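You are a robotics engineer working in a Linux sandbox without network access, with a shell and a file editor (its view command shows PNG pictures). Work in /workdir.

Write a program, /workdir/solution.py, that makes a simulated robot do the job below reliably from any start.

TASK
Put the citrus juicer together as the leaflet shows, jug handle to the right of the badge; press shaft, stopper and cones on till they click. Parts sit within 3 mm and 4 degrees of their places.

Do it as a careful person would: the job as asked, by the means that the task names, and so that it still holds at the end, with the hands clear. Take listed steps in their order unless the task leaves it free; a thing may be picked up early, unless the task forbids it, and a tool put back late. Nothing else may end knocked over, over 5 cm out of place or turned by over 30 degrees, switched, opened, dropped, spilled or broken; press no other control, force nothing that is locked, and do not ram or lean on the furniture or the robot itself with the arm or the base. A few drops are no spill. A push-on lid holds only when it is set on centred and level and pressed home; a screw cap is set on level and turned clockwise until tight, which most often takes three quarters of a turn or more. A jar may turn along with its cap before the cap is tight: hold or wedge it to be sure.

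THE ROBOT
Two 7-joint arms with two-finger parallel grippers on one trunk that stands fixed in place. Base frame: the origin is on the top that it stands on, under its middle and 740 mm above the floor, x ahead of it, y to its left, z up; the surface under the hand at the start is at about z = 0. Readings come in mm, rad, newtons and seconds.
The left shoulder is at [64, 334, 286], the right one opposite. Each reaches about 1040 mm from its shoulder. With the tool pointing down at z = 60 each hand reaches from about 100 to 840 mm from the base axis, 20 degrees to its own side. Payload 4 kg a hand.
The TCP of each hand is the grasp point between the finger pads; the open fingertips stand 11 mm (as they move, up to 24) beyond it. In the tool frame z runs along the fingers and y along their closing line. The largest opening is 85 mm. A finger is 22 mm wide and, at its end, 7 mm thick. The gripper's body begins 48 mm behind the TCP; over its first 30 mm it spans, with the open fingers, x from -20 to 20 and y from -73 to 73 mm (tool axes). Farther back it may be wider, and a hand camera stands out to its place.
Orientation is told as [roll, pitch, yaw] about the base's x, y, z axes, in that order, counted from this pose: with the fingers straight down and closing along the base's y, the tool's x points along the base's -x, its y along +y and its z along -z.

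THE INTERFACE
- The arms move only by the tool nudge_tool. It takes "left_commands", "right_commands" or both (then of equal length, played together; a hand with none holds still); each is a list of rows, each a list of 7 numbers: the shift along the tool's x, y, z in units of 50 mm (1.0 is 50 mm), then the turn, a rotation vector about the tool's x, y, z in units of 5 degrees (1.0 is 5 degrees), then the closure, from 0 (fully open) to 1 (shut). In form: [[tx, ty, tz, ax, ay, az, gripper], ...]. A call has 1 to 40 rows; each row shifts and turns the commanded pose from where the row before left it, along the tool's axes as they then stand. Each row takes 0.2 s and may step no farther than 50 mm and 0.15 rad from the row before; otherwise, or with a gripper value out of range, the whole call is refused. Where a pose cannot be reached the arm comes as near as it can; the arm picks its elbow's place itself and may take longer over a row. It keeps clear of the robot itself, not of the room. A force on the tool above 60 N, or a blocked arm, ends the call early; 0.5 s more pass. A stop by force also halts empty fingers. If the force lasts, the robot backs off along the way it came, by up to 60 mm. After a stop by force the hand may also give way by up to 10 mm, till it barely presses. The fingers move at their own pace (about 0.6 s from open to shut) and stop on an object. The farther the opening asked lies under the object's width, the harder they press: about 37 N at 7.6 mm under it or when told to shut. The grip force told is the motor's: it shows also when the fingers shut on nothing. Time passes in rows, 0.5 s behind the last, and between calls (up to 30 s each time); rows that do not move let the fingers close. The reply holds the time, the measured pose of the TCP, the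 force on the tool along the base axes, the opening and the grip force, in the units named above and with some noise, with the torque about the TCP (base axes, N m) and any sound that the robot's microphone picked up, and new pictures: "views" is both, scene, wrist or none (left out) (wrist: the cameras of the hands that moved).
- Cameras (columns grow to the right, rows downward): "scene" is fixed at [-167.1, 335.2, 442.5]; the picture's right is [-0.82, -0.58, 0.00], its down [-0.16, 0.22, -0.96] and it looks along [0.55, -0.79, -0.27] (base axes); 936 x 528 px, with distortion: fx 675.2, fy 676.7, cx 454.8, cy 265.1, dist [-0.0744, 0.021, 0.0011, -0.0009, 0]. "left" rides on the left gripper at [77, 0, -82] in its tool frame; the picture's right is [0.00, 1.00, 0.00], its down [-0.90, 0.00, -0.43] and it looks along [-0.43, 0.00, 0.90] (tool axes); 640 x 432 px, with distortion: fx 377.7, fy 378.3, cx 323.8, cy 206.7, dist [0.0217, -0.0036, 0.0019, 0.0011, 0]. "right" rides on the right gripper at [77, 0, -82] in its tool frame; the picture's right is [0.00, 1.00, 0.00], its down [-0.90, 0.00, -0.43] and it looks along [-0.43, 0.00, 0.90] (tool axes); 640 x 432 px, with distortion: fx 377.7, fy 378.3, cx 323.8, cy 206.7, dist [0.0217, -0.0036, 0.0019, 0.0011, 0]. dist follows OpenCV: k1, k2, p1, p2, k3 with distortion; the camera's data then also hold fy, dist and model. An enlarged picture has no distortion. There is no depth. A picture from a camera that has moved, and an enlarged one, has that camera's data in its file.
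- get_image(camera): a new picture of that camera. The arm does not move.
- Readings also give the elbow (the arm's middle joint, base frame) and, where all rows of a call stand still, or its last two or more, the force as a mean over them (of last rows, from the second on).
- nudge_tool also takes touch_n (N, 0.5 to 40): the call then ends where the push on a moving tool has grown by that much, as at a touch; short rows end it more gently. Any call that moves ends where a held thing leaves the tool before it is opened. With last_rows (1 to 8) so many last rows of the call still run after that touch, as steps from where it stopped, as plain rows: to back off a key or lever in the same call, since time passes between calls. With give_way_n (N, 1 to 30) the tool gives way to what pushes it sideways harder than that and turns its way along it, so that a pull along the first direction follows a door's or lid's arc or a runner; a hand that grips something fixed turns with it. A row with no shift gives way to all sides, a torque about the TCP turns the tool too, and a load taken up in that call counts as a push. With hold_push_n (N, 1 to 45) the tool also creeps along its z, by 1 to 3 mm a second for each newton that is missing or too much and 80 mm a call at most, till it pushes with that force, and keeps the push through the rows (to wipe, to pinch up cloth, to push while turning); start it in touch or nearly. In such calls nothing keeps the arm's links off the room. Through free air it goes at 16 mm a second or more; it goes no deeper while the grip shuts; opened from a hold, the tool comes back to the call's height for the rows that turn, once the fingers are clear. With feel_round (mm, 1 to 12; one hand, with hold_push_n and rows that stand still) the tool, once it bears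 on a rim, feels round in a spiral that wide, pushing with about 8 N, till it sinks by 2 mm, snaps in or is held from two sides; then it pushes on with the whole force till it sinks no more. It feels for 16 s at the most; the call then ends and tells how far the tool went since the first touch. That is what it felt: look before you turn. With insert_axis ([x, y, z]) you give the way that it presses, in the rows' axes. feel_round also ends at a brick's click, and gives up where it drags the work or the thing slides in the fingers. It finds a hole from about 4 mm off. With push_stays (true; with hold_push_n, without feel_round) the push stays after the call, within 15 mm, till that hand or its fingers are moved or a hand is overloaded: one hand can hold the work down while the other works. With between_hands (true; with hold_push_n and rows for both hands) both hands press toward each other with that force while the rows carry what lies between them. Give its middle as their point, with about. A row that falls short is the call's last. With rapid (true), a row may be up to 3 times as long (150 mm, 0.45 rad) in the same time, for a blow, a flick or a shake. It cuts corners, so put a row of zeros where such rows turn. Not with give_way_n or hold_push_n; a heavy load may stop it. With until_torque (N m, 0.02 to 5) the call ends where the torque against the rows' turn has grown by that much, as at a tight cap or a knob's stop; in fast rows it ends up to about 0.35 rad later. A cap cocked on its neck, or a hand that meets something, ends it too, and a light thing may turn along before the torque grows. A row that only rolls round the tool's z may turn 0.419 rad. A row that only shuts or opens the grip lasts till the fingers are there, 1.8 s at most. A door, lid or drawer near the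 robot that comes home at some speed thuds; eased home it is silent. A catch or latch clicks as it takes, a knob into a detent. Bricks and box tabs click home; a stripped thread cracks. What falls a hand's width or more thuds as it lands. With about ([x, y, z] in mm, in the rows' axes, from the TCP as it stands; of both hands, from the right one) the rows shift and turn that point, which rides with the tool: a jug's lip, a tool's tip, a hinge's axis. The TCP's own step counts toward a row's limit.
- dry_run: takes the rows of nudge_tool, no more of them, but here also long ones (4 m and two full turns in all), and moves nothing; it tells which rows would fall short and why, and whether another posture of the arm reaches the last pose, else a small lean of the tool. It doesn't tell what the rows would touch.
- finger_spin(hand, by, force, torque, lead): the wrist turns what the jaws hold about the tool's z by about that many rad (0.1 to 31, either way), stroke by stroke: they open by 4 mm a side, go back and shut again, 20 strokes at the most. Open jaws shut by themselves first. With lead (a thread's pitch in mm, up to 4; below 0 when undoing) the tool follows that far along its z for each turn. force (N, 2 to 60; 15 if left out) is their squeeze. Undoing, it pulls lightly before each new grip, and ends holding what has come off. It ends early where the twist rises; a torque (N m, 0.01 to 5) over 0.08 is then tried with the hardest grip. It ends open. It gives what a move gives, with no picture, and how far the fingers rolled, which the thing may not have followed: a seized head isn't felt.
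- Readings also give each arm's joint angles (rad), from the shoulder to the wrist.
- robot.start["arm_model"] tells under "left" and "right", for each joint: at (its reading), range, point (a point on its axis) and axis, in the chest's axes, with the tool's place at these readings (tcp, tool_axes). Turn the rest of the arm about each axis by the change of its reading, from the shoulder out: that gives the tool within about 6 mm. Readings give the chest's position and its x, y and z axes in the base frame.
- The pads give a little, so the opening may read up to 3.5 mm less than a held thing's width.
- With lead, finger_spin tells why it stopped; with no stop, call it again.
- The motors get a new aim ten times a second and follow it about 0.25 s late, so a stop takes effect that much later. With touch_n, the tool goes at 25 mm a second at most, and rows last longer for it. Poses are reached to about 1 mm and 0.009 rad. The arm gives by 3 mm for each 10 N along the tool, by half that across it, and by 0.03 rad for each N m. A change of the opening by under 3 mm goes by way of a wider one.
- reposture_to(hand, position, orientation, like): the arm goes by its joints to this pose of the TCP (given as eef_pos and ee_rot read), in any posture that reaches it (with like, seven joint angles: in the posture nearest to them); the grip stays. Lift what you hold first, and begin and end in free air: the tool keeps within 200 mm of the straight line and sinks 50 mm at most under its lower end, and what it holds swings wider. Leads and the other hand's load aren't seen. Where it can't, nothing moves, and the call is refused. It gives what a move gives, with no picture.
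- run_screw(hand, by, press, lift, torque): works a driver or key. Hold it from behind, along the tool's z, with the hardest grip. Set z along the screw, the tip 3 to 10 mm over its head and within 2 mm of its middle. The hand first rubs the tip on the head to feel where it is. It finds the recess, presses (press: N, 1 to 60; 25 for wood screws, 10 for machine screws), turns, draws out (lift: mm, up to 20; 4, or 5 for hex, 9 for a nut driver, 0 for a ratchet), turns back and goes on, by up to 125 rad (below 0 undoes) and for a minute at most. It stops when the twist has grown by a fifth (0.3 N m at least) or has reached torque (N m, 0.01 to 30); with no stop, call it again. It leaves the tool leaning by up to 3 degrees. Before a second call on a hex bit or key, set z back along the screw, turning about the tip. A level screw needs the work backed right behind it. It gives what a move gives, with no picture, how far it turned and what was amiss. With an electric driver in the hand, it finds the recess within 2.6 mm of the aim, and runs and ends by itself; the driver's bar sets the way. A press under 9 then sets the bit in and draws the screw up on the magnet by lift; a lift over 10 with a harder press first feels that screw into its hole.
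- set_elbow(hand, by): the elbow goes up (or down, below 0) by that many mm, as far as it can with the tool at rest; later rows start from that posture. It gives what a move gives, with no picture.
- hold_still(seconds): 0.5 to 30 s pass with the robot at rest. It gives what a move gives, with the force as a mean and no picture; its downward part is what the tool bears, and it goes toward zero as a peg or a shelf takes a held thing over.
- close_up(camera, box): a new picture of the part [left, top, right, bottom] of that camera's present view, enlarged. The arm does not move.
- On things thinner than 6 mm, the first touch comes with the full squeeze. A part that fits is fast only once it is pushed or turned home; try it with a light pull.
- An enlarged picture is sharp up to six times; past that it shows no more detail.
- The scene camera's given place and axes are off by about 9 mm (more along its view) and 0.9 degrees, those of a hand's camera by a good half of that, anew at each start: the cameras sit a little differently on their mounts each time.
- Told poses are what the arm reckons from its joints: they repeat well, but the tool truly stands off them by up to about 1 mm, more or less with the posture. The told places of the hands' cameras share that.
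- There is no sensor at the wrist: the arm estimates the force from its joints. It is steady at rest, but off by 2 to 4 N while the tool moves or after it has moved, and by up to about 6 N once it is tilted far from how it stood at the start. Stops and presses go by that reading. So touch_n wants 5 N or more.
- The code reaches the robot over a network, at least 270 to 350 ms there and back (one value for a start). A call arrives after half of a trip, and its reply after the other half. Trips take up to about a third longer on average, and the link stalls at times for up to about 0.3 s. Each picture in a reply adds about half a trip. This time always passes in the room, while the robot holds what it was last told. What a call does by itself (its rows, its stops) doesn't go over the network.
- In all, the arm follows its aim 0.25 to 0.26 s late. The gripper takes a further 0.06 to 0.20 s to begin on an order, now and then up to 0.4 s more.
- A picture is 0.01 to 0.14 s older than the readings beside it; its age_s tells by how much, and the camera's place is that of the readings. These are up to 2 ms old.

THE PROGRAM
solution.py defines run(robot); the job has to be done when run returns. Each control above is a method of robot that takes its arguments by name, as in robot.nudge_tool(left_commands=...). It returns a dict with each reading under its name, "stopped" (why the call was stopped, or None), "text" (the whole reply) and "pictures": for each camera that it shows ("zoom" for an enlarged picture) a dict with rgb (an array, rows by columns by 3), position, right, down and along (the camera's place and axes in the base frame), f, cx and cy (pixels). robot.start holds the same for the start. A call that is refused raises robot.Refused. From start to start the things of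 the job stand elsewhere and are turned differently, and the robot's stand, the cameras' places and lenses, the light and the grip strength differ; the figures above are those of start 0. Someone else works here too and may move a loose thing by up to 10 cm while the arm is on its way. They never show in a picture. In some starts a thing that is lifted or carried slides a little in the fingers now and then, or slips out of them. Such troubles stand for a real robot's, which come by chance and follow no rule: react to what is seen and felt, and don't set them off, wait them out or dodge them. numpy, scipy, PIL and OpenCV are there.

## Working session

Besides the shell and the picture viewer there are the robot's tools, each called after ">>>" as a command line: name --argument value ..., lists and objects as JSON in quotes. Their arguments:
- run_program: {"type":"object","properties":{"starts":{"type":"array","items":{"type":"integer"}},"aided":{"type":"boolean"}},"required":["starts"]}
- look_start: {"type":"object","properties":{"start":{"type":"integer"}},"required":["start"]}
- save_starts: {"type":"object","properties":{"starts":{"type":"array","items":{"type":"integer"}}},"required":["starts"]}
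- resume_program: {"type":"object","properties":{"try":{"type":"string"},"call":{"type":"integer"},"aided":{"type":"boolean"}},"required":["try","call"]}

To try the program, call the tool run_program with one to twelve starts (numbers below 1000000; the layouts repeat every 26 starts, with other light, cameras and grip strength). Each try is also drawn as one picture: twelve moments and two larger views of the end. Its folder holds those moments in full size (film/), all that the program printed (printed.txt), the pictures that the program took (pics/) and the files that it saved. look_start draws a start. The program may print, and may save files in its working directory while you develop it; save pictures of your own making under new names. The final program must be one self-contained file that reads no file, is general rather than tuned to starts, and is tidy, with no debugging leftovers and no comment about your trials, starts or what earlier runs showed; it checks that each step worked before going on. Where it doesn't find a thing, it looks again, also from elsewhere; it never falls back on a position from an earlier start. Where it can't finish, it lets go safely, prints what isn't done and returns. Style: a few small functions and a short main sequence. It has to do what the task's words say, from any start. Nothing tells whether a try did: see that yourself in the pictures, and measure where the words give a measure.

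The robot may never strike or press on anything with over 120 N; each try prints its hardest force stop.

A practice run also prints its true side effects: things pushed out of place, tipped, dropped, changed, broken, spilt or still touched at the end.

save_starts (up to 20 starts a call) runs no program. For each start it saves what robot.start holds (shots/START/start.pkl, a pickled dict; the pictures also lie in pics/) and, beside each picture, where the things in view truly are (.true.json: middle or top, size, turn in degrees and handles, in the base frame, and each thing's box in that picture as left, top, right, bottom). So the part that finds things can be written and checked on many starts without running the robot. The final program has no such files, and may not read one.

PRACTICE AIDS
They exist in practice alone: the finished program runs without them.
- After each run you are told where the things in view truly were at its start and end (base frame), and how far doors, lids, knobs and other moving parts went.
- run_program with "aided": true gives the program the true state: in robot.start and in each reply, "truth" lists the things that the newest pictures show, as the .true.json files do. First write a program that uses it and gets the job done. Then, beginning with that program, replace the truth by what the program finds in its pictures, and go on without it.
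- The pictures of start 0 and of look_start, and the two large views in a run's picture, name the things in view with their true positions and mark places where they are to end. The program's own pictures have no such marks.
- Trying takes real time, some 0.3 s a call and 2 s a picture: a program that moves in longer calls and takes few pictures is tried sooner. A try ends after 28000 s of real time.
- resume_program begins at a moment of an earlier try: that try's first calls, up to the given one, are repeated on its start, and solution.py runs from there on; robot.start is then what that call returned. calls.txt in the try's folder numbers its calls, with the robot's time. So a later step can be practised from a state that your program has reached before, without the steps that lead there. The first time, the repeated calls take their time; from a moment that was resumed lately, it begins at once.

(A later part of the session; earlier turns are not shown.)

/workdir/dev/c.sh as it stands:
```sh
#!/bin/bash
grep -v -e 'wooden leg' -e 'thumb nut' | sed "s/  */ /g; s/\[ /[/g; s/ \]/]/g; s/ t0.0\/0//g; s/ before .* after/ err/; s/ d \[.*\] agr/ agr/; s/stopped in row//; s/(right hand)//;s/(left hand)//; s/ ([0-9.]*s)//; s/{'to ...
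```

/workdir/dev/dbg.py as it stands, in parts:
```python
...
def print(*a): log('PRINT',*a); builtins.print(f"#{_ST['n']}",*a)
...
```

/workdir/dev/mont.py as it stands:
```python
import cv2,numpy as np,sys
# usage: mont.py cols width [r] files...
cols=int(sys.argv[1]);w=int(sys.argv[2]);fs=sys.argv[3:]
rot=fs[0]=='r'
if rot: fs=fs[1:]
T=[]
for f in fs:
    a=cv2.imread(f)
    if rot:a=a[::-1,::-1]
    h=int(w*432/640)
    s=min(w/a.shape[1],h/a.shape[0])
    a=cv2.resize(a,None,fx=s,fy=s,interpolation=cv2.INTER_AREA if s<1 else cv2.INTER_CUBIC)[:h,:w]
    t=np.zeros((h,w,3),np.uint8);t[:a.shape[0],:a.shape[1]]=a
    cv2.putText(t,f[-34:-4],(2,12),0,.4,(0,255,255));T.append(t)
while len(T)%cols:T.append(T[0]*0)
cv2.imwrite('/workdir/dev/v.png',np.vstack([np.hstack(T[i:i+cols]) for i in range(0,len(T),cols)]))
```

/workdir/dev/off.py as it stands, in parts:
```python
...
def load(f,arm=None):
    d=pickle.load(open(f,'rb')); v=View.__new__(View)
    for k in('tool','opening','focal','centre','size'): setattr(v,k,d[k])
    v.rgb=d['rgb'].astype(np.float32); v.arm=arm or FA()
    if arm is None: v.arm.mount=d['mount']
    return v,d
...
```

>>> run_program --starts '[238,242,244,300,301,302,303,304,305,306,307,308]' --aided true

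```text
start 238: the program ran to its end; ended at 758 s after 363 calls; force stops 0; side effects: none; picture: runs/099_start238/film.png
truly, at the start (base frame, mm): juicer base middle [337.0, -177.0, 35.0], turned 87.0 degrees; juice jug middle [262.0, -430.0, 35.0], turned -109.0 degrees; fine juice sieve middle [145.0, 58.0, 14.0], turned -83.0 degrees; pulp strainer middle [365.0, 82.0, 17.0], turned -92.0 degrees; pulp wiper middle [460.0, -58.0, 8.0], turned -179.0 degrees; dust cover middle [458.0, -391.0, 37.0], turned -91.0 degrees; drive shaft middle [455.0, 188.0, 52.0], turned 38.0 degrees; spout stopper middle [303.0, -16.0, 11.0], turned 144.0 degrees; small reamer cone middle [343.0, 203.0, 20.0], turned -54.0 degrees; large reamer cone middle [351.0, -633.0, 27.0], turned -152.0 degrees; press spindle middle [325.0, 335.0, 31.0], turned -90.0 degrees; spindle holder middle [325.0, 335.0, 15.0], turned -90.0 degrees; juicer leaflet middle [629.0, -160.0, 133.0], turned -90.0 degrees; wooden leg middle [300.0, 420.0, 30.0], turned -90.0 degrees
truly, at the end (base frame, mm): juicer base middle [337.0, -177.0, 35.0], turned 87.0 degrees; juice jug middle [338.0, -171.0, 97.0], turned 87.0 degrees; fine juice sieve middle [337.0, -177.0, 133.0], turned -87.0 degrees; pulp strainer middle [337.0, -178.0, 144.0], turned -95.0 degrees; pulp wiper middle [337.0, -177.0, 138.0], turned 87.0 degrees; dust cover middle [337.0, -178.0, 191.0], turned -33.0 degrees; drive shaft middle [337.0, -177.0, 114.0], turned 65.0 degrees; spout stopper middle [333.0, -254.0, 127.0], turned 154.0 degrees; small reamer cone middle [337.0, -177.0, 167.0], turned -42.0 degrees; large reamer cone middle [337.0, -177.0, 177.0], turned 174.0 degrees; wooden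 leg middle [300.0, 540.0, 30.0], turned -90.0 degrees; wooden leg middle [300.0, 480.0, 30.0], turned -90.0 degrees; pasta press base middle [320.0, 670.0, 48.0], turned -90.0 degrees; thumb nut middle [235.0, 480.0, 7.0], turned -90.0 degrees
#363 ALL GOOD []

start 242: the program ran to its end; ended at 845 s after 422 calls; force stops 0; side effects: none; picture: runs/099_start242/film.png
truly, at the start (base frame, mm): juicer base middle [358.0, -379.0, 35.0], turned -73.0 degrees; juice jug middle [111.0, -525.0, 35.0], turned -64.0 degrees; fine juice sieve middle [200.0, -148.0, 14.0], turned 142.0 degrees; pulp strainer middle [390.0, -183.0, 17.0], turned -115.0 degrees; pulp wiper middle [484.0, -390.0, 8.0], turned -96.0 degrees; dust cover middle [629.0, -638.0, 37.0], turned 164.0 degrees; drive shaft middle [225.0, -346.0, 52.0], turned -125.0 degrees; spout stopper middle [495.0, -541.0, 11.0], turned -84.0 degrees; small reamer cone middle [473.0, -36.0, 20.0], turned -158.0 degrees; large reamer cone middle [472.0, -746.0, 27.0], turned 177.0 degrees; juicer leaflet middle [625.0, -269.0, 133.0], turned -91.0 degrees; press spindle middle [325.0, 135.0, 31.0], turned -90.0 degrees; spindle holder middle [325.0, 135.0, 15.0], turned -90.0 degrees
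truly, at the end (base frame, mm): juicer base middle [359.0, -379.0, 35.0], turned -73.0 degrees; juice jug middle [361.0, -384.0, 97.0], turned -73.0 degrees; fine juice sieve middle [360.0, -378.0, 133.0], turned -7.0 degrees; pulp strainer middle [360.0, -378.0, 144.0], turned 157.0 degrees; pulp wiper middle [359.0, -379.0, 138.0], turned -73.0 degrees; dust cover middle [360.0, -379.0, 191.0], turned -104.0 degrees; drive shaft middle [359.0, -379.0, 114.0], turned -138.0 degrees; spout stopper middle [336.0, -304.0, 127.0], turned -78.0 degrees; small reamer cone middle [359.0, -379.0, 167.0], turned 158.0 degrees; large reamer cone middle [359.0, -379.0, 177.0], turned -100.0 degrees
#102 ['heard: thud'] juice jug
#102 Setback: the hand has met something or lost its load
#159 Setback: the spout stopper is not where it was
#422 ALL GOOD []

start 244: the program ran to its end; ended at 900 s after 417 calls; force stops 0; side effects: none; picture: runs/099_start244/film.png
truly, at the start (base frame, mm): juicer base middle [285.0, 79.0, 35.0], turned -69.0 degrees; juice jug middle [176.0, -135.0, 35.0], turned -177.0 degrees; fine juice sieve middle [208.0, 339.0, 14.0], turned 107.0 degrees; pulp strainer middle [457.0, 248.0, 17.0], turned -85.0 degrees; pulp wiper middle [444.0, -9.0, 8.0], turned -1.0 degrees; dust cover middle [425.0, -193.0, 37.0], turned -99.0 degrees; drive shaft middle [436.0, 115.0, 52.0], turned 95.0 degrees; spout stopper middle [438.0, 48.0, 11.0], turned -58.0 degrees; small reamer cone middle [367.0, 386.0, 20.0], turned -153.0 degrees; large reamer cone middle [338.0, -325.0, 27.0], turned -92.0 degrees; press spindle middle [325.0, 535.0, 31.0], turned -90.0 degrees; spindle holder middle [325.0, 535.0, 15.0], turned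 -90.0 degrees; juicer leaflet middle [638.0, 68.0, 133.0], turned -91.0 degrees; three-armed plate middle [427.0, 685.0, 9.0], turned -90.0 degrees
truly, at the end (base frame, mm): juicer base middle [285.0, 79.0, 35.0], turned -69.0 degrees; juice jug middle [288.0, 74.0, 97.0], turned -69.0 degrees; fine juice sieve middle [286.0, 80.0, 133.0], turned -79.0 degrees; pulp strainer middle [286.0, 80.0, 144.0], turned 131.0 degrees; pulp wiper middle [285.0, 79.0, 138.0], turned 112.0 degrees; dust cover middle [285.0, 80.0, 191.0], turned -32.0 degrees; drive shaft middle [285.0, 79.0, 114.0], turned 101.0 degrees; spout stopper middle [257.0, 151.0, 127.0], turned -38.0 degrees; small reamer cone middle [285.0, 79.0, 167.0], turned 138.0 degrees; large reamer cone middle [285.0, 79.0, 177.0], turned -57.0 degrees; press spindle middle [325.0, 535.0, 31.0], turned -90.0 degrees
#107 ['heard: pop'] juice jug
#417 ALL GOOD []

start 300: the program ran to its end; ended at 794 s after 372 calls; force stops 0; side effects: none; picture: runs/099_start300/film.png
truly, at the start (base frame, mm): juicer base middle [277.0, -510.0, 35.0], turned 3.0 degrees; juice jug middle [108.0, -701.0, 35.0], turned 79.0 degrees; fine juice sieve middle [249.0, -117.0, 14.0], turned -95.0 degrees; pulp strainer middle [349.0, -317.0, 17.0], turned -174.0 degrees; pulp wiper middle [420.0, -473.0, 8.0], turned -165.0 degrees; dust cover middle [437.0, -631.0, 37.0], turned -93.0 degrees; drive shaft middle [463.0, -309.0, 52.0], turned -64.0 degrees; spout stopper middle [244.0, -384.0, 11.0], turned 167.0 degrees; small reamer cone middle [377.0, -138.0, 20.0], turned -33.0 degrees; large reamer cone middle [469.0, -752.0, 27.0], turned -87.0 degrees; press spindle middle [325.0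, 35.0, 31.0], turned -90.0 degrees; spindle holder middle [325.0, 35.0, 15.0], turned -90.0 degrees; wooden leg middle [300.0, 120.0, 30.0], turned -90.0 degrees; juicer leaflet middle [633.0, -431.0, 133.0], turned -90.0 degrees; three-armed plate middle [427.0, 185.0, 9.0], turned -90.0 degrees; wooden leg middle [300.0, 180.0, 30.0], turned -90.0 degrees
truly, at the end (base frame, mm): juicer base middle [277.0, -510.0, 35.0], turned 3.0 degrees; juice jug middle [284.0, -509.0, 97.0], turned 3.0 degrees; fine juice sieve middle [277.0, -509.0, 133.0], turned -137.0 degrees; pulp strainer middle [277.0, -510.0, 144.0], turned 174.0 degrees; pulp wiper middle [278.0, -510.0, 138.0], turned -177.0 degrees; dust cover middle [277.0, -510.0, 191.0], turned -75.0 degrees; drive shaft middle [277.0, -510.0, 114.0], turned -76.0 degrees; spout stopper middle [201.0, -514.0, 127.0], turned 93.0 degrees; small reamer cone middle [277.0, -510.0, 167.0], turned -31.0 degrees; large reamer cone middle [277.0, -510.0, 177.0], turned -143.0 degrees
#372 ALL GOOD []

start 301: the program ran to its end; ended at 790 s after 383 calls; force stops 0; side effects: none; picture: runs/099_start301/film.png
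truly, at the start (base frame, mm): juicer base middle [313.0, 41.0, 35.0], turned -91.0 degrees; juice jug middle [192.0, -151.0, 35.0], turned -40.0 degrees; fine juice sieve middle [139.0, 184.0, 14.0], turned -158.0 degrees; pulp strainer middle [450.0, 197.0, 17.0], turned -82.0 degrees; pulp wiper middle [291.0, 174.0, 8.0], turned 38.0 degrees; dust cover middle [402.0, -118.0, 37.0], turned -84.0 degrees; drive shaft middle [434.0, 48.0, 52.0], turned -101.0 degrees; spout stopper middle [476.0, -241.0, 11.0], turned -80.0 degrees; small reamer cone middle [407.0, 339.0, 20.0], turned 135.0 degrees; large reamer cone middle [418.0, -308.0, 27.0], turned -161.0 degrees; juicer leaflet middle [632.0, 32.0, 133.0], turned -90.0 degrees; press spindle middle [325.0, 535.0, 31.0], turned -90.0 degrees; spindle holder middle [325.0, 535.0, 15.0], turned -90.0 degrees; wooden leg middle [300.0, 620.0, 30.0], turned -90.0 degrees; three-armed plate middle [427.0, 685.0, 9.0], turned -90.0 degrees; wooden leg middle [300.0, 680.0, 30.0], turned -90.0 degrees
truly, at the end (base frame, mm): juicer base middle [313.0, 41.0, 35.0], turned -91.0 degrees; juice jug middle [313.0, 34.0, 97.0], turned -91.0 degrees; fine juice sieve middle [313.0, 40.0, 133.0], turned -173.0 degrees; pulp strainer middle [313.0, 40.0, 144.0], turned -36.0 degrees; pulp wiper middle [314.0, 41.0, 138.0], turned 89.0 degrees; dust cover middle [312.0, 41.0, 191.0], turned -40.0 degrees; drive shaft middle [313.0, 41.0, 114.0], turned -73.0 degrees; spout stopper middle [313.0, 117.0, 127.0], turned -52.0 degrees; small reamer cone middle [313.0, 41.0, 167.0], turned 45.0 degrees; large reamer cone middle [313.0, 41.0, 177.0], turned -119.0 degrees; wooden leg middle [300.0, 620.0, 30.0], turned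 -90.0 degrees; wooden leg middle [300.0, 680.0, 30.0], turned -90.0 degrees; press spindle middle [325.0, 535.0, 31.0], turned -90.0 degrees; thumb nut middle [235.0, 615.0, 7.0], turned -90.0 degrees; thumb nut middle [235.0, 680.0, 7.0], turned -90.0 degrees; wooden leg middle [300.0, 740.0, 30.0], turned -90.0 degrees
#383 ALL GOOD []

start 302: the program ran to its end; ended at 864 s after 409 calls; force stops 0; side effects: none; picture: runs/099_start302/film.png
truly, at the start (base frame, mm): juicer base middle [175.0, -13.0, 35.0], turned -115.0 degrees; juice jug middle [208.0, -310.0, 35.0], turned -88.0 degrees; fine juice sieve middle [181.0, 210.0, 14.0], turned 17.0 degrees; pulp strainer middle [345.0, 209.0, 17.0], turned -86.0 degrees; pulp wiper middle [365.0, 80.0, 8.0], turned -93.0 degrees; dust cover middle [360.0, -215.0, 37.0], turned -90.0 degrees; drive shaft middle [351.0, -34.0, 52.0], turned -116.0 degrees; small reamer cone middle [314.0, 362.0, 20.0], turned 67.0 degrees; large reamer cone middle [310.0, -460.0, 27.0], turned -23.0 degrees; juicer leaflet middle [538.0, -29.0, 133.0], turned -91.0 degrees; press spindle middle [225.0, 485.0, 31.0], turned -90.0 degrees; pasta press leaflet middle [529.0, 820.0, 133.0], turned -90.0 degrees; spindle holder middle [225.0, 485.0, 15.0], turned -90.0 degrees; wooden leg middle [200.0, 570.0, 30.0], turned -90.0 degrees
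truly, at the end (base frame, mm): juicer base middle [175.0, -13.0, 35.0], turned -115.0 degrees; juice jug middle [172.0, -19.0, 97.0], turned -115.0 degrees; fine juice sieve middle [175.0, -13.0, 133.0], turned -175.0 degrees; pulp strainer middle [174.0, -13.0, 144.0], turned -127.0 degrees; pulp wiper middle [175.0, -14.0, 138.0], turned -116.0 degrees; dust cover middle [174.0, -13.0, 191.0], turned 4.0 degrees; drive shaft middle [175.0, -13.0, 114.0], turned -112.0 degrees; spout stopper middle [207.0, 56.0, 127.0], turned 124.0 degrees; small reamer cone middle [175.0, -13.0, 167.0], turned -46.0 degrees; large reamer cone middle [175.0, -13.0, 177.0], turned 10.0 degrees; wooden leg middle [200.0, 570.0, 30.0], turned -90.0 degrees; press spindle middle [225.0, 485.0, 31.0], turned -90.0 degrees; spindle holder middle [225.0, 485.0, 15.0], turned -90.0 degrees; three-armed plate middle [327.0, 635.0, 9.0], turned -90.0 degrees
#409 ALL GOOD []

start 303: the program ran to its end; ended at 920 s after 430 calls; force stops 0; side effects: none; picture: runs/099_start303/film.png
truly, at the start (base frame, mm): juicer base middle [215.0, 40.0, 35.0], turned -90.0 degrees; juice jug middle [169.0, -158.0, 35.0], turned -127.0 degrees; fine juice sieve middle [45.0, 167.0, 14.0], turned -105.0 degrees; pulp strainer middle [254.0, 305.0, 17.0], turned -82.0 degrees; pulp wiper middle [335.0, 46.0, 8.0], turned 87.0 degrees; dust cover middle [356.0, -154.0, 37.0], turned -89.0 degrees; drive shaft middle [390.0, 16.0, 52.0], turned -175.0 degrees; spout stopper middle [87.0, 10.0, 11.0], turned -168.0 degrees; small reamer cone middle [401.0, 404.0, 20.0], turned 25.0 degrees; large reamer cone middle [383.0, -334.0, 27.0], turned -29.0 degrees; juicer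 leaflet middle [533.0, 56.0, 133.0], turned -91.0 degrees; three-armed plate middle [327.0, 685.0, 9.0], turned -90.0 degrees; wooden leg middle [200.0, 620.0, 30.0], turned -90.0 degrees; pasta press leaflet middle [529.0, 870.0, 133.0], turned -90.0 degrees; wooden leg middle [200.0, 680.0, 30.0], turned -90.0 degrees; wooden leg middle [200.0, 740.0, 30.0], turned -90.0 degrees
truly, at the end (base frame, mm): juicer base middle [215.0, 40.0, 35.0], turned -90.0 degrees; juice jug middle [215.0, 34.0, 97.0], turned -91.0 degrees; fine juice sieve middle [215.0, 40.0, 133.0], turned -120.0 degrees; pulp strainer middle [215.0, 40.0, 144.0], turned -53.0 degrees; pulp wiper middle [215.0, 40.0, 138.0], turned -90.0 degrees; dust cover middle [216.0, 40.0, 191.0], turned -30.0 degrees; drive shaft middle [215.0, 40.0, 114.0], turned -173.0 degrees; spout stopper middle [217.0, 117.0, 127.0], turned -171.0 degrees; small reamer cone middle [215.0, 40.0, 167.0], turned -66.0 degrees; large reamer cone middle [215.0, 40.0, 177.0], turned 34.0 degrees; press spindle middle [225.0, 535.0, 31.0], turned -90.0 degrees; wooden leg middle [200.0, 740.0, 30.0], turned -90.0 degrees; spindle holder middle [225.0, 535.0, 15.0], turned -90.0 degrees; three-armed plate middle [327.0, 685.0, 9.0], turned -90.0 degrees
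#256 Setback: the pulp wiper has slipped out
#430 ALL GOOD []

start 304: the program ran to its end; ended at 797 s after 376 calls; force stops 0; side effects: none; picture: runs/099_start304/film.png
truly, at the start (base frame, mm): juicer base middle [230.0, 94.0, 35.0], turned -102.0 degrees; juice jug middle [192.0, -137.0, 35.0], turned -156.0 degrees; fine juice sieve middle [253.0, 325.0, 14.0], turned -174.0 degrees; pulp strainer middle [401.0, 312.0, 17.0], turned -91.0 degrees; pulp wiper middle [403.0, 38.0, 8.0], turned -82.0 degrees; dust cover middle [392.0, -95.0, 37.0], turned -86.0 degrees; spout stopper middle [384.0, 174.0, 11.0], turned 148.0 degrees; small reamer cone middle [354.0, 463.0, 20.0], turned -31.0 degrees; large reamer cone middle [308.0, -284.0, 27.0], turned 65.0 degrees; juicer leaflet middle [579.0, 90.0, 133.0], turned -90.0 degrees; press spindle middle [275.0, 585.0, 31.0], turned -90.0 degrees; spindle holder middle [275.0, 585.0, 15.0], turned -90.0 degrees; three-armed plate middle [377.0, 735.0, 9.0], turned -90.0 degrees
truly, at the end (base frame, mm): juicer base middle [230.0, 94.0, 35.0], turned -102.0 degrees; juice jug middle [230.0, 88.0, 97.0], turned -101.0 degrees; fine juice sieve middle [231.0, 93.0, 133.0], turned -67.0 degrees; pulp strainer middle [232.0, 93.0, 144.0], turned -163.0 degrees; pulp wiper middle [231.0, 94.0, 138.0], turned -101.0 degrees; dust cover middle [232.0, 94.0, 191.0], turned -23.0 degrees; drive shaft middle [230.0, 94.0, 114.0], turned -150.0 degrees; spout stopper middle [246.0, 170.0, 127.0], turned 150.0 degrees; small reamer cone middle [230.0, 94.0, 167.0], turned -41.0 degrees; large reamer cone middle [230.0, 94.0, 177.0], turned 114.0 degrees; press spindle middle [275.0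, 585.0, 31.0], turned -90.0 degrees; thumb nut middle [185.0, 665.0, 7.0], turned -90.0 degrees; spindle holder middle [275.0, 585.0, 15.0], turned -90.0 degrees; thumb nut middle [185.0, 730.0, 7.0], turned -90.0 degrees
#376 ALL GOOD []

start 305: the program ran to its end; ended at 808 s after 377 calls; force stops 0; side effects: none; picture: runs/099_start305/film.png
truly, at the start (base frame, mm): juicer base middle [298.0, -356.0, 35.0], turned -96.0 degrees; fine juice sieve middle [184.0, -97.0, 14.0], turned 143.0 degrees; pulp strainer middle [409.0, -140.0, 17.0], turned -170.0 degrees; pulp wiper middle [227.0, -234.0, 8.0], turned -6.0 degrees; dust cover middle [460.0, -565.0, 37.0], turned -90.0 degrees; drive shaft middle [337.0, -475.0, 52.0], turned -168.0 degrees; spout stopper middle [486.0, -427.0, 11.0], turned -134.0 degrees; small reamer cone middle [502.0, 31.0, 20.0], turned 47.0 degrees; large reamer cone middle [379.0, -728.0, 27.0], turned 11.0 degrees; juicer leaflet middle [637.0, -330.0, 133.0], turned -89.0 degrees; spindle holder middle [325.0, 135.0, 15.0], turned -90.0 degrees
truly, at the end (base frame, mm): juicer base middle [298.0, -356.0, 35.0], turned -96.0 degrees; juice jug middle [299.0, -362.0, 97.0], turned -95.0 degrees; fine juice sieve middle [299.0, -356.0, 133.0], turned -43.0 degrees; pulp strainer middle [299.0, -356.0, 144.0], turned 139.0 degrees; pulp wiper middle [299.0, -356.0, 138.0], turned -96.0 degrees; dust cover middle [299.0, -355.0, 191.0], turned -51.0 degrees; drive shaft middle [298.0, -356.0, 114.0], turned -130.0 degrees; spout stopper middle [306.0, -279.0, 127.0], turned -63.0 degrees; small reamer cone middle [298.0, -356.0, 167.0], turned 42.0 degrees; large reamer cone middle [298.0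, -356.0, 177.0], turned 98.0 degrees
#377 ALL GOOD []

start 306: the program ran to its end; ended at 843 s after 396 calls; force stops 0; side effects: none; picture: runs/099_start306/film.png
truly, at the start (base frame, mm): juicer base middle [239.0, 99.0, 35.0], turned -174.0 degrees; juice jug middle [246.0, -101.0, 35.0], turned -170.0 degrees; fine juice sieve middle [199.0, 302.0, 14.0], turned 18.0 degrees; pulp strainer middle [405.0, 282.0, 17.0], turned -59.0 degrees; pulp wiper middle [448.0, 59.0, 8.0], turned -18.0 degrees; dust cover middle [451.0, -120.0, 37.0], turned -97.0 degrees; drive shaft middle [366.0, 109.0, 52.0], turned -47.0 degrees; spout stopper middle [524.0, -289.0, 11.0], turned -86.0 degrees; small reamer cone middle [403.0, 420.0, 20.0], turned -26.0 degrees; large reamer cone middle [339.0, -259.0, 27.0], turned -113.0 degrees; press spindle middle [325.0, 535.0, 31.0], turned -90.0 degrees; spindle holder middle [325.0, 535.0, 15.0], turned -90.0 degrees; juicer leaflet middle [634.0, 22.0, 133.0], turned -91.0 degrees; three-armed plate middle [427.0, 685.0, 9.0], turned -90.0 degrees
truly, at the end (base frame, mm): juicer base middle [239.0, 99.0, 35.0], turned -174.0 degrees; juice jug middle [233.0, 98.0, 97.0], turned -174.0 degrees; fine juice sieve middle [239.0, 100.0, 133.0], turned -5.0 degrees; pulp strainer middle [239.0, 100.0, 144.0], turned -22.0 degrees; pulp wiper middle [239.0, 99.0, 138.0], turned 6.0 degrees; dust cover middle [240.0, 100.0, 191.0], turned -61.0 degrees; drive shaft middle [239.0, 99.0, 114.0], turned -9.0 degrees; spout stopper middle [316.0, 107.0, 127.0], turned -50.0 degrees; large reamer cone middle [239.0, 99.0, 177.0], turned -69.0 degrees; press spindle middle [325.0, 535.0, 31.0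], turned -90.0 degrees; spindle holder middle [325.0, 535.0, 15.0], turned -90.0 degrees
#270 Setback: the small reamer cone is not where it was
#396 ALL GOOD []

start 307: the program ran to its end; ended at 938 s after 415 calls; force stops 0; side effects: none; picture: runs/099_start307/film.png
truly, at the start (base frame, mm): juicer base middle [210.0, -245.0, 35.0], turned -40.0 degrees; juice jug middle [319.0, -437.0, 35.0], turned 119.0 degrees; fine juice sieve middle [92.0, -117.0, 14.0], turned 150.0 degrees; pulp strainer middle [233.0, 229.0, 17.0], turned -109.0 degrees; pulp wiper middle [344.0, -111.0, 8.0], turned 114.0 degrees; dust cover middle [492.0, -251.0, 37.0], turned -70.0 degrees; drive shaft middle [260.0, 6.0, 52.0], turned 95.0 degrees; spout stopper middle [359.0, -303.0, 11.0], turned 101.0 degrees; small reamer cone middle [113.0, 132.0, 20.0], turned 78.0 degrees; large reamer cone middle [599.0, -342.0, 27.0], turned 94.0 degrees; juicer leaflet middle [487.0, 49.0, 133.0], turned -45.0 degrees
truly, at the end (base frame, mm): juicer base middle [210.0, -245.0, 35.0], turned -40.0 degrees; juice jug middle [215.0, -249.0, 97.0], turned -39.0 degrees; fine juice sieve middle [210.0, -245.0, 133.0], turned -140.0 degrees; pulp strainer middle [210.0, -244.0, 144.0], turned 167.0 degrees; pulp wiper middle [209.0, -245.0, 138.0], turned 140.0 degrees; dust cover middle [209.0, -244.0, 191.0], turned -22.0 degrees; drive shaft middle [210.0, -245.0, 114.0], turned 117.0 degrees; spout stopper middle [150.0, -196.0, 127.0], turned 168.0 degrees; small reamer cone middle [210.0, -245.0, 167.0], turned 83.0 degrees; large reamer cone middle [210.0, -245.0, 177.0], turned 154.0 degrees; juicer leaflet middle [491.0, 49.0, 133.0],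 turned -46.0 degrees
#114 Setback: the juice jug is not where it was
#415 ALL GOOD []

start 308: the program ran to its end; ended at 840 s after 416 calls; force stops 0; side effects: none; picture: runs/099_start308/film.png
truly, at the start (base frame, mm): juicer base middle [266.0, -168.0, 35.0], turned 111.0 degrees; juice jug middle [280.0, -420.0, 35.0], turned 112.0 degrees; fine juice sieve middle [261.0, 45.0, 14.0], turned 170.0 degrees; pulp strainer middle [434.0, 64.0, 17.0], turned -90.0 degrees; pulp wiper middle [405.0, -75.0, 8.0], turned 105.0 degrees; dust cover middle [460.0, -365.0, 37.0], turned -90.0 degrees; drive shaft middle [462.0, 180.0, 52.0], turned 169.0 degrees; spout stopper middle [494.0, -170.0, 11.0], turned 137.0 degrees; small reamer cone middle [311.0, 174.0, 20.0], turned -149.0 degrees; large reamer cone middle [318.0, -593.0, 27.0], turned 126.0 degrees; juicer leaflet middle [634.0, -130.0, 133.0], turned -91.0 degrees; press spindle middle [325.0, 335.0, 31.0], turned -90.0 degrees; spindle holder middle [325.0, 335.0, 15.0], turned -90.0 degrees
truly, at the end (base frame, mm): juicer base middle [266.0, -168.0, 35.0], turned 111.0 degrees; juice jug middle [265.0, -162.0, 97.0], turned 110.0 degrees; fine juice sieve middle [266.0, -168.0, 133.0], turned 144.0 degrees; pulp strainer middle [266.0, -168.0, 144.0], turned -80.0 degrees; pulp wiper middle [267.0, -168.0, 138.0], turned 110.0 degrees; dust cover middle [266.0, -167.0, 191.0], turned -10.0 degrees; drive shaft middle [266.0, -168.0, 114.0], turned -171.0 degrees; spout stopper middle [294.0, -240.0, 127.0], turned -151.0 degrees; small reamer cone middle [266.0, -168.0, 167.0], turned -144.0 degrees; large reamer cone middle [266.0, -168.0, 177.0], turned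 -78.0 degrees
#176 Setback: the hand has met something or lost its load
#204 ['heard: thud'] fine juice sieve
#205 Setback: the hand has met something or lost its load
#416 ALL GOOD []
```

```bash
cd /workdir; grep -n -E "TRUTH moved|PRINT|plan " runs/099_start307/log.txt | W=200 dev/c.sh; cat > dev/when.py <<'E'
import pickle,glob,sys
run,name=sys.argv[1:3]; last=None
for f in sorted(glob.glob(f'/workdir/runs/{run}/v*.pkl')):
    t=pickle.load(open(f,'rb'))['T'].get(name)
    s=t and (t['centre'],t['yaw'],t['tilt'])
    if s!=last: print(f[-7:-4],s); last=s
E
python3 dev/when.py 099_start307 'juicer leaflet'; grep -h "TRUTH moved" runs/099_*/log.txt | W=160 dev/c.sh; grep -n find_leaflet runs/099_*/log.txt | W=200 dev/c.sh
```

```text
71: plan left tilt 0 r 381 stopover None
131: plan right tilt 12 r 283 stopover None
166: TRUTH moved juice jug [319.0, -437.0, 35.0] 119.0 -> [323.0, -373.0, 35.0] 122.0 0
169: PRINT Setback: the juice jug is not where it was
190: plan right tilt 12 r 270 stopover None
242: plan left tilt 12 r 698 stopover None
313: plan left tilt 0 r 448 stopover None
356: plan left tilt 0 r 203 stopover None
399: plan left tilt 0 r 523 stopover None
449: plan right tilt 0 r 464 stopover None
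507: plan right tilt 0 r 543 stopover None
559: plan right tilt 0 r 434 stopover None
613: PRINT ALL GOOD []
002 ([487.0, 49.0, 133.0], -45.0, 0)
249 ([491.0, 49.0, 133.0], -46.0, 0)
 TRUTH moved spout stopper [495.0, -541.0, 11.0] -84.0 -> [449.0, -466.0, 11.0] -82.0 0
 TRUTH moved small reamer cone [403.0, 420.0, 20.0] -26.0 -> [457.0, 465.0, 20.0] -35.0 0
 TRUTH moved juice jug [319.0, -437.0, 35.0] 119.0 -> [323.0, -373.0, 35.0] 122.0 0
runs/099_start238/log.txt:13: find_leaflet [629.6 -155.2 0.] [0. 0. 0.4] 0.92 T ([629.0, -160.0, 133.0], -90.0, 0, [0.0, 265.0])
runs/099_start242/log.txt:13: find_leaflet [626.8 -269. 0.] [0. 0. -1.4] 0.88 T ([625.0, -269.0, 133.0], -91.0, 0, [0.0, 265.0])
runs/099_start244/log.txt:13: find_leaflet [627.9 58.7 0.] [0. 0. -1.8] 0.86 T ([638.0, 68.0, 133.0], -91.0, 0, [0.0, 265.0])
runs/099_start300/log.txt:13: find_leaflet [631.2 -430.7 0.] [0. 0. 0.8] 0.92 T ([633.0, -431.0, 133.0], -90.0, 0, [0.0, 265.0])
runs/099_start301/log.txt:13: find_leaflet [628.3 30.8 0.] [0. 0. -2.4] 0.89 T ([632.0, 32.0, 133.0], -90.0, 0, [0.0, 265.0])
runs/099_start302/log.txt:13: find_leaflet [537.3 -13.5 0.] [0. 0. -1.2] 0.84 T ([538.0, -29.0, 133.0], -91.0, 0, [0.0, 265.0])
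runs/099_start303/log.txt:13: find_leaflet [532.2 61.3 0.] [0. 0. -1.1] 0.87 T ([533.0, 56.0, 133.0], -91.0, 0, [0.0, 265.0])
runs/099_start304/log.txt:13: find_leaflet [579. 87.6 0.] [0. 0. 0.4] 0.88 T ([579.0, 90.0, 133.0], -90.0, 0, [0.0, 265.0])
runs/099_start305/log.txt:13: find_leaflet [637.3 -329.4 0.] [0. 0. -0.6] 0.92 T ([637.0, -330.0, 133.0], -89.0, 0, [0.0, 265.0])
runs/099_start306/log.txt:13: find_leaflet [635.6 24.5 0.] [0. 0. -0.8] 0.88 T ([634.0, 22.0, 133.0], -91.0, 0, [0.0, 265.0])
runs/099_start307/log.txt:13: find_leaflet [494.6 39.5 0.] [0. 0. 44.8] 0.86 T ([487.0, 49.0, 133.0], -45.0, 0, [0.0, 265.0])
runs/099_start308/log.txt:13: find_leaflet [632.3 -133.2 0.] [0. 0. -1.9] 0.88 T ([634.0, -130.0, 133.0], -91.0, 0, [0.0, 265.0])
```

View /workdir/runs/096_start244/film.png

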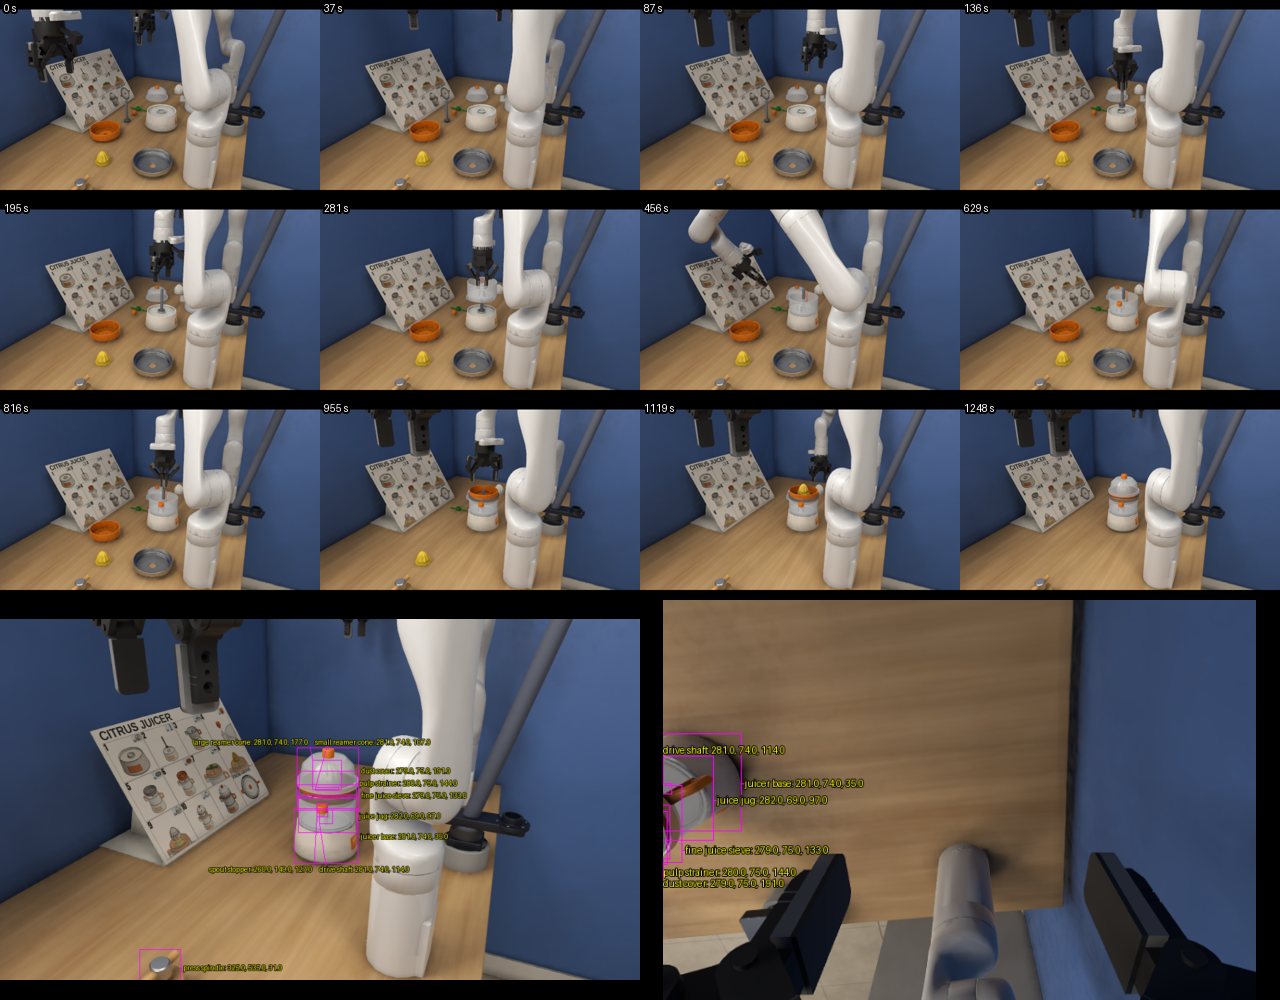

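```bash
cd /workdir; sed -n '352,400p' runs/099_start307/log.txt | W=170 dev/c.sh; cd runs/096_start244/pics; python3 ../../../dev/mont.py 7 270 $(ls *.png | awk -F_ '$1>150 && $1<330' | head -70)
```

```text
 fit v242 fine juice sieve [209.9 -244.2 118.9] agr 0.89 err [-0. 0.8 -0.6] t0.4/0
 inspect fine juice sieve 0.00045796615822268905
 > press_home
 > add_part pulp strainer
 plan left tilt 0 r 203 stopover None
 > sight_seat pulp strainer left
 #243 t586 rep l [215.9, -301.4, 229.3] [-0.2 0.1 -174.8] F [2.4, 1.2, 0.7] w 85.2 0.2 
 fit v244 juicer base [210.2 -244.6 0.] agr 0.73 err [0.2 0.4 0.] y0.5
 fit v245 fine juice sieve [210.2 -244.7 119.] agr 0.81 err [0.2 0.3 -0.5]
 > pick pulp strainer left
 #246 t589 rep l [215.5, -301.2, 240.4] [-0.1 0.1 -174.8] F [2.4, 0.8, -3.0] w 85.2 0.0 
 #247 t594 rep l [292.7, 228.7, 239.6] [0.1 0.2 -89.9] F [1.1, -0.2, -0.3] w 85.2 0.1 
 #248 t596 rep l [292.4, 228.2, 187.7] [0.3 0.2 -90.1] F [1.6, -0.5, -0.4] w 85.2 0.1 
 fit v249 pulp strainer [233.1 229.2 0.] agr 0.86 err [0.1 0.2 -0.1]
 #250 l [292.6, 228.1, 187.8] [0.1 0.2 -90.] F [1.4, 0.8, -0.4] w 14.5 0.0 
 #251 l [290.1, 229.2, 72.9] [0.1 0.2 -90.] F [1.3, 0.8, 2.0] w 14.5 0.0 T10} 
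 fit v252 pulp strainer [233.4 229.2 0.] agr 0.75 err [0.4 0.2 -0.1]
 #253 l [290.4, 229.1, 45.7] [0. 0.2 -90.] F [0.1, 1.0, 0.1] w 14.5 0.1 T8} 
 #254 l [290.6, 229.1, 45.9] [0.1 0.2 -90.] F [0.9, -0.1, -0.1] w 4.0 19.8 
 fit v255 pulp strainer [233.6 228.7 0.] agr 0.68 err [-0.4 -0.3 -0.1]
 fit v255 pulp strainer [233.6 228.9 0.8] agr 0.86 err [-0.2 -0.2 0.7] t0.6/0
 sight_load v255 true slide [0.3 -0.2 -0.1] tilt 0 yaw 0.0
 #256 l [290.5, 229.3, 186.0] [0.2 0.2 -90.] F [-0.9, 0.4, -1.7] w 4.0 19.9 
 > insert left
 #257 t616 rep l [290.7, 229.4, 240.5] [-0.1 0.1 -90.] F [0.1, 1.1, -2.5] w 4.0 20.3 
 #258 t621 rep l [215.6, -301.3, 239.5] [0.1 0.2 -174.3] F [1.4, 1.6, 0.4] w 4.0 20.5 
 #259 t622 rep l [215.9, -301.1, 229.6] [0.1 0.2 -174.3] F [0.2, 1.4, 1.6] w 4.0 20.2 
 > check_hold left
 fit v260 pulp strainer [210. -244.7 184.] agr 0.76 err [-0.1 0.3 -0.1] t0.3/1
 sight_load v260 true slide [0. 0. -0.4] tilt 1 yaw 0.0
 #261 l [215.7, -301.1, 216.4] [0.1 0.2 -174.3] F [0.2, 0.8, 0.3] w 4.0 20.2 T7} 
 #262 l [215.7, -301.1, 216.7] [0.1 0.2 -174.3] F [-0.1, 0.9, 0.5] w 4.0 20.3 
 #263 l [215.8, -301.1, 207.1] [0.1 0.2 -174.3] F [1.4, 1.2, 1.8] w 4.0 20.5 T7} 
 #264 l [215.8, -300.8, 176.0] [0.1 0.2 -174.3] F [0.5, 2.4, -0.5] w 4.0 20.1 T7} 
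 > check_hold left
 fit v265 pulp strainer [210. -244.5 130.5] agr 0.56 err [-0.1 -0.4 1.4] t0.4/1
 sight_load v265 true slide [0.2 -0.7 1.] tilt 1 yaw 0.0
 #266 l [215.7, -300.8, 172.5] [0. 0.2 -174.3] F [0.6, 2.8, 0.9] w 4.0 20.1 T7} [' 11 : TOUCH']
 > release left
 #267 l [215.6, -301.0, 172.4] [0.1 0.2 -174.7] F [0.6, 2.8, -0.9] w 14.8 0.1 
 #268 l [215.6, -301.1, 199.5] [0.2 0.2 -174.7] F [2.1, -0.7, -1.7] w 14.8 0.1 
 #269 l [215.6, -301.1, 199.1] [0.1 0.2 -174.7] F [1.7, -1.1, -1.4] w 85.2 0.0 
 #270 t649 rep l [194.8, -245.8, 274.5] [0.1 0.2 -175.1] F [-0.4, 0.7, -1.4] w 85.2 0.0 
 fit v272 pulp strainer [209.8 -244.3 127.6] agr 0.89 err [-0.2 0.8 0.5] t0.2/0
 inspect pulp strainer -7.733370784990257e-05
 > press_home
 > add_part pulp wiper
 plan left tilt 0 r 523 stopover None
 > sight_seat pulp wiper left
```

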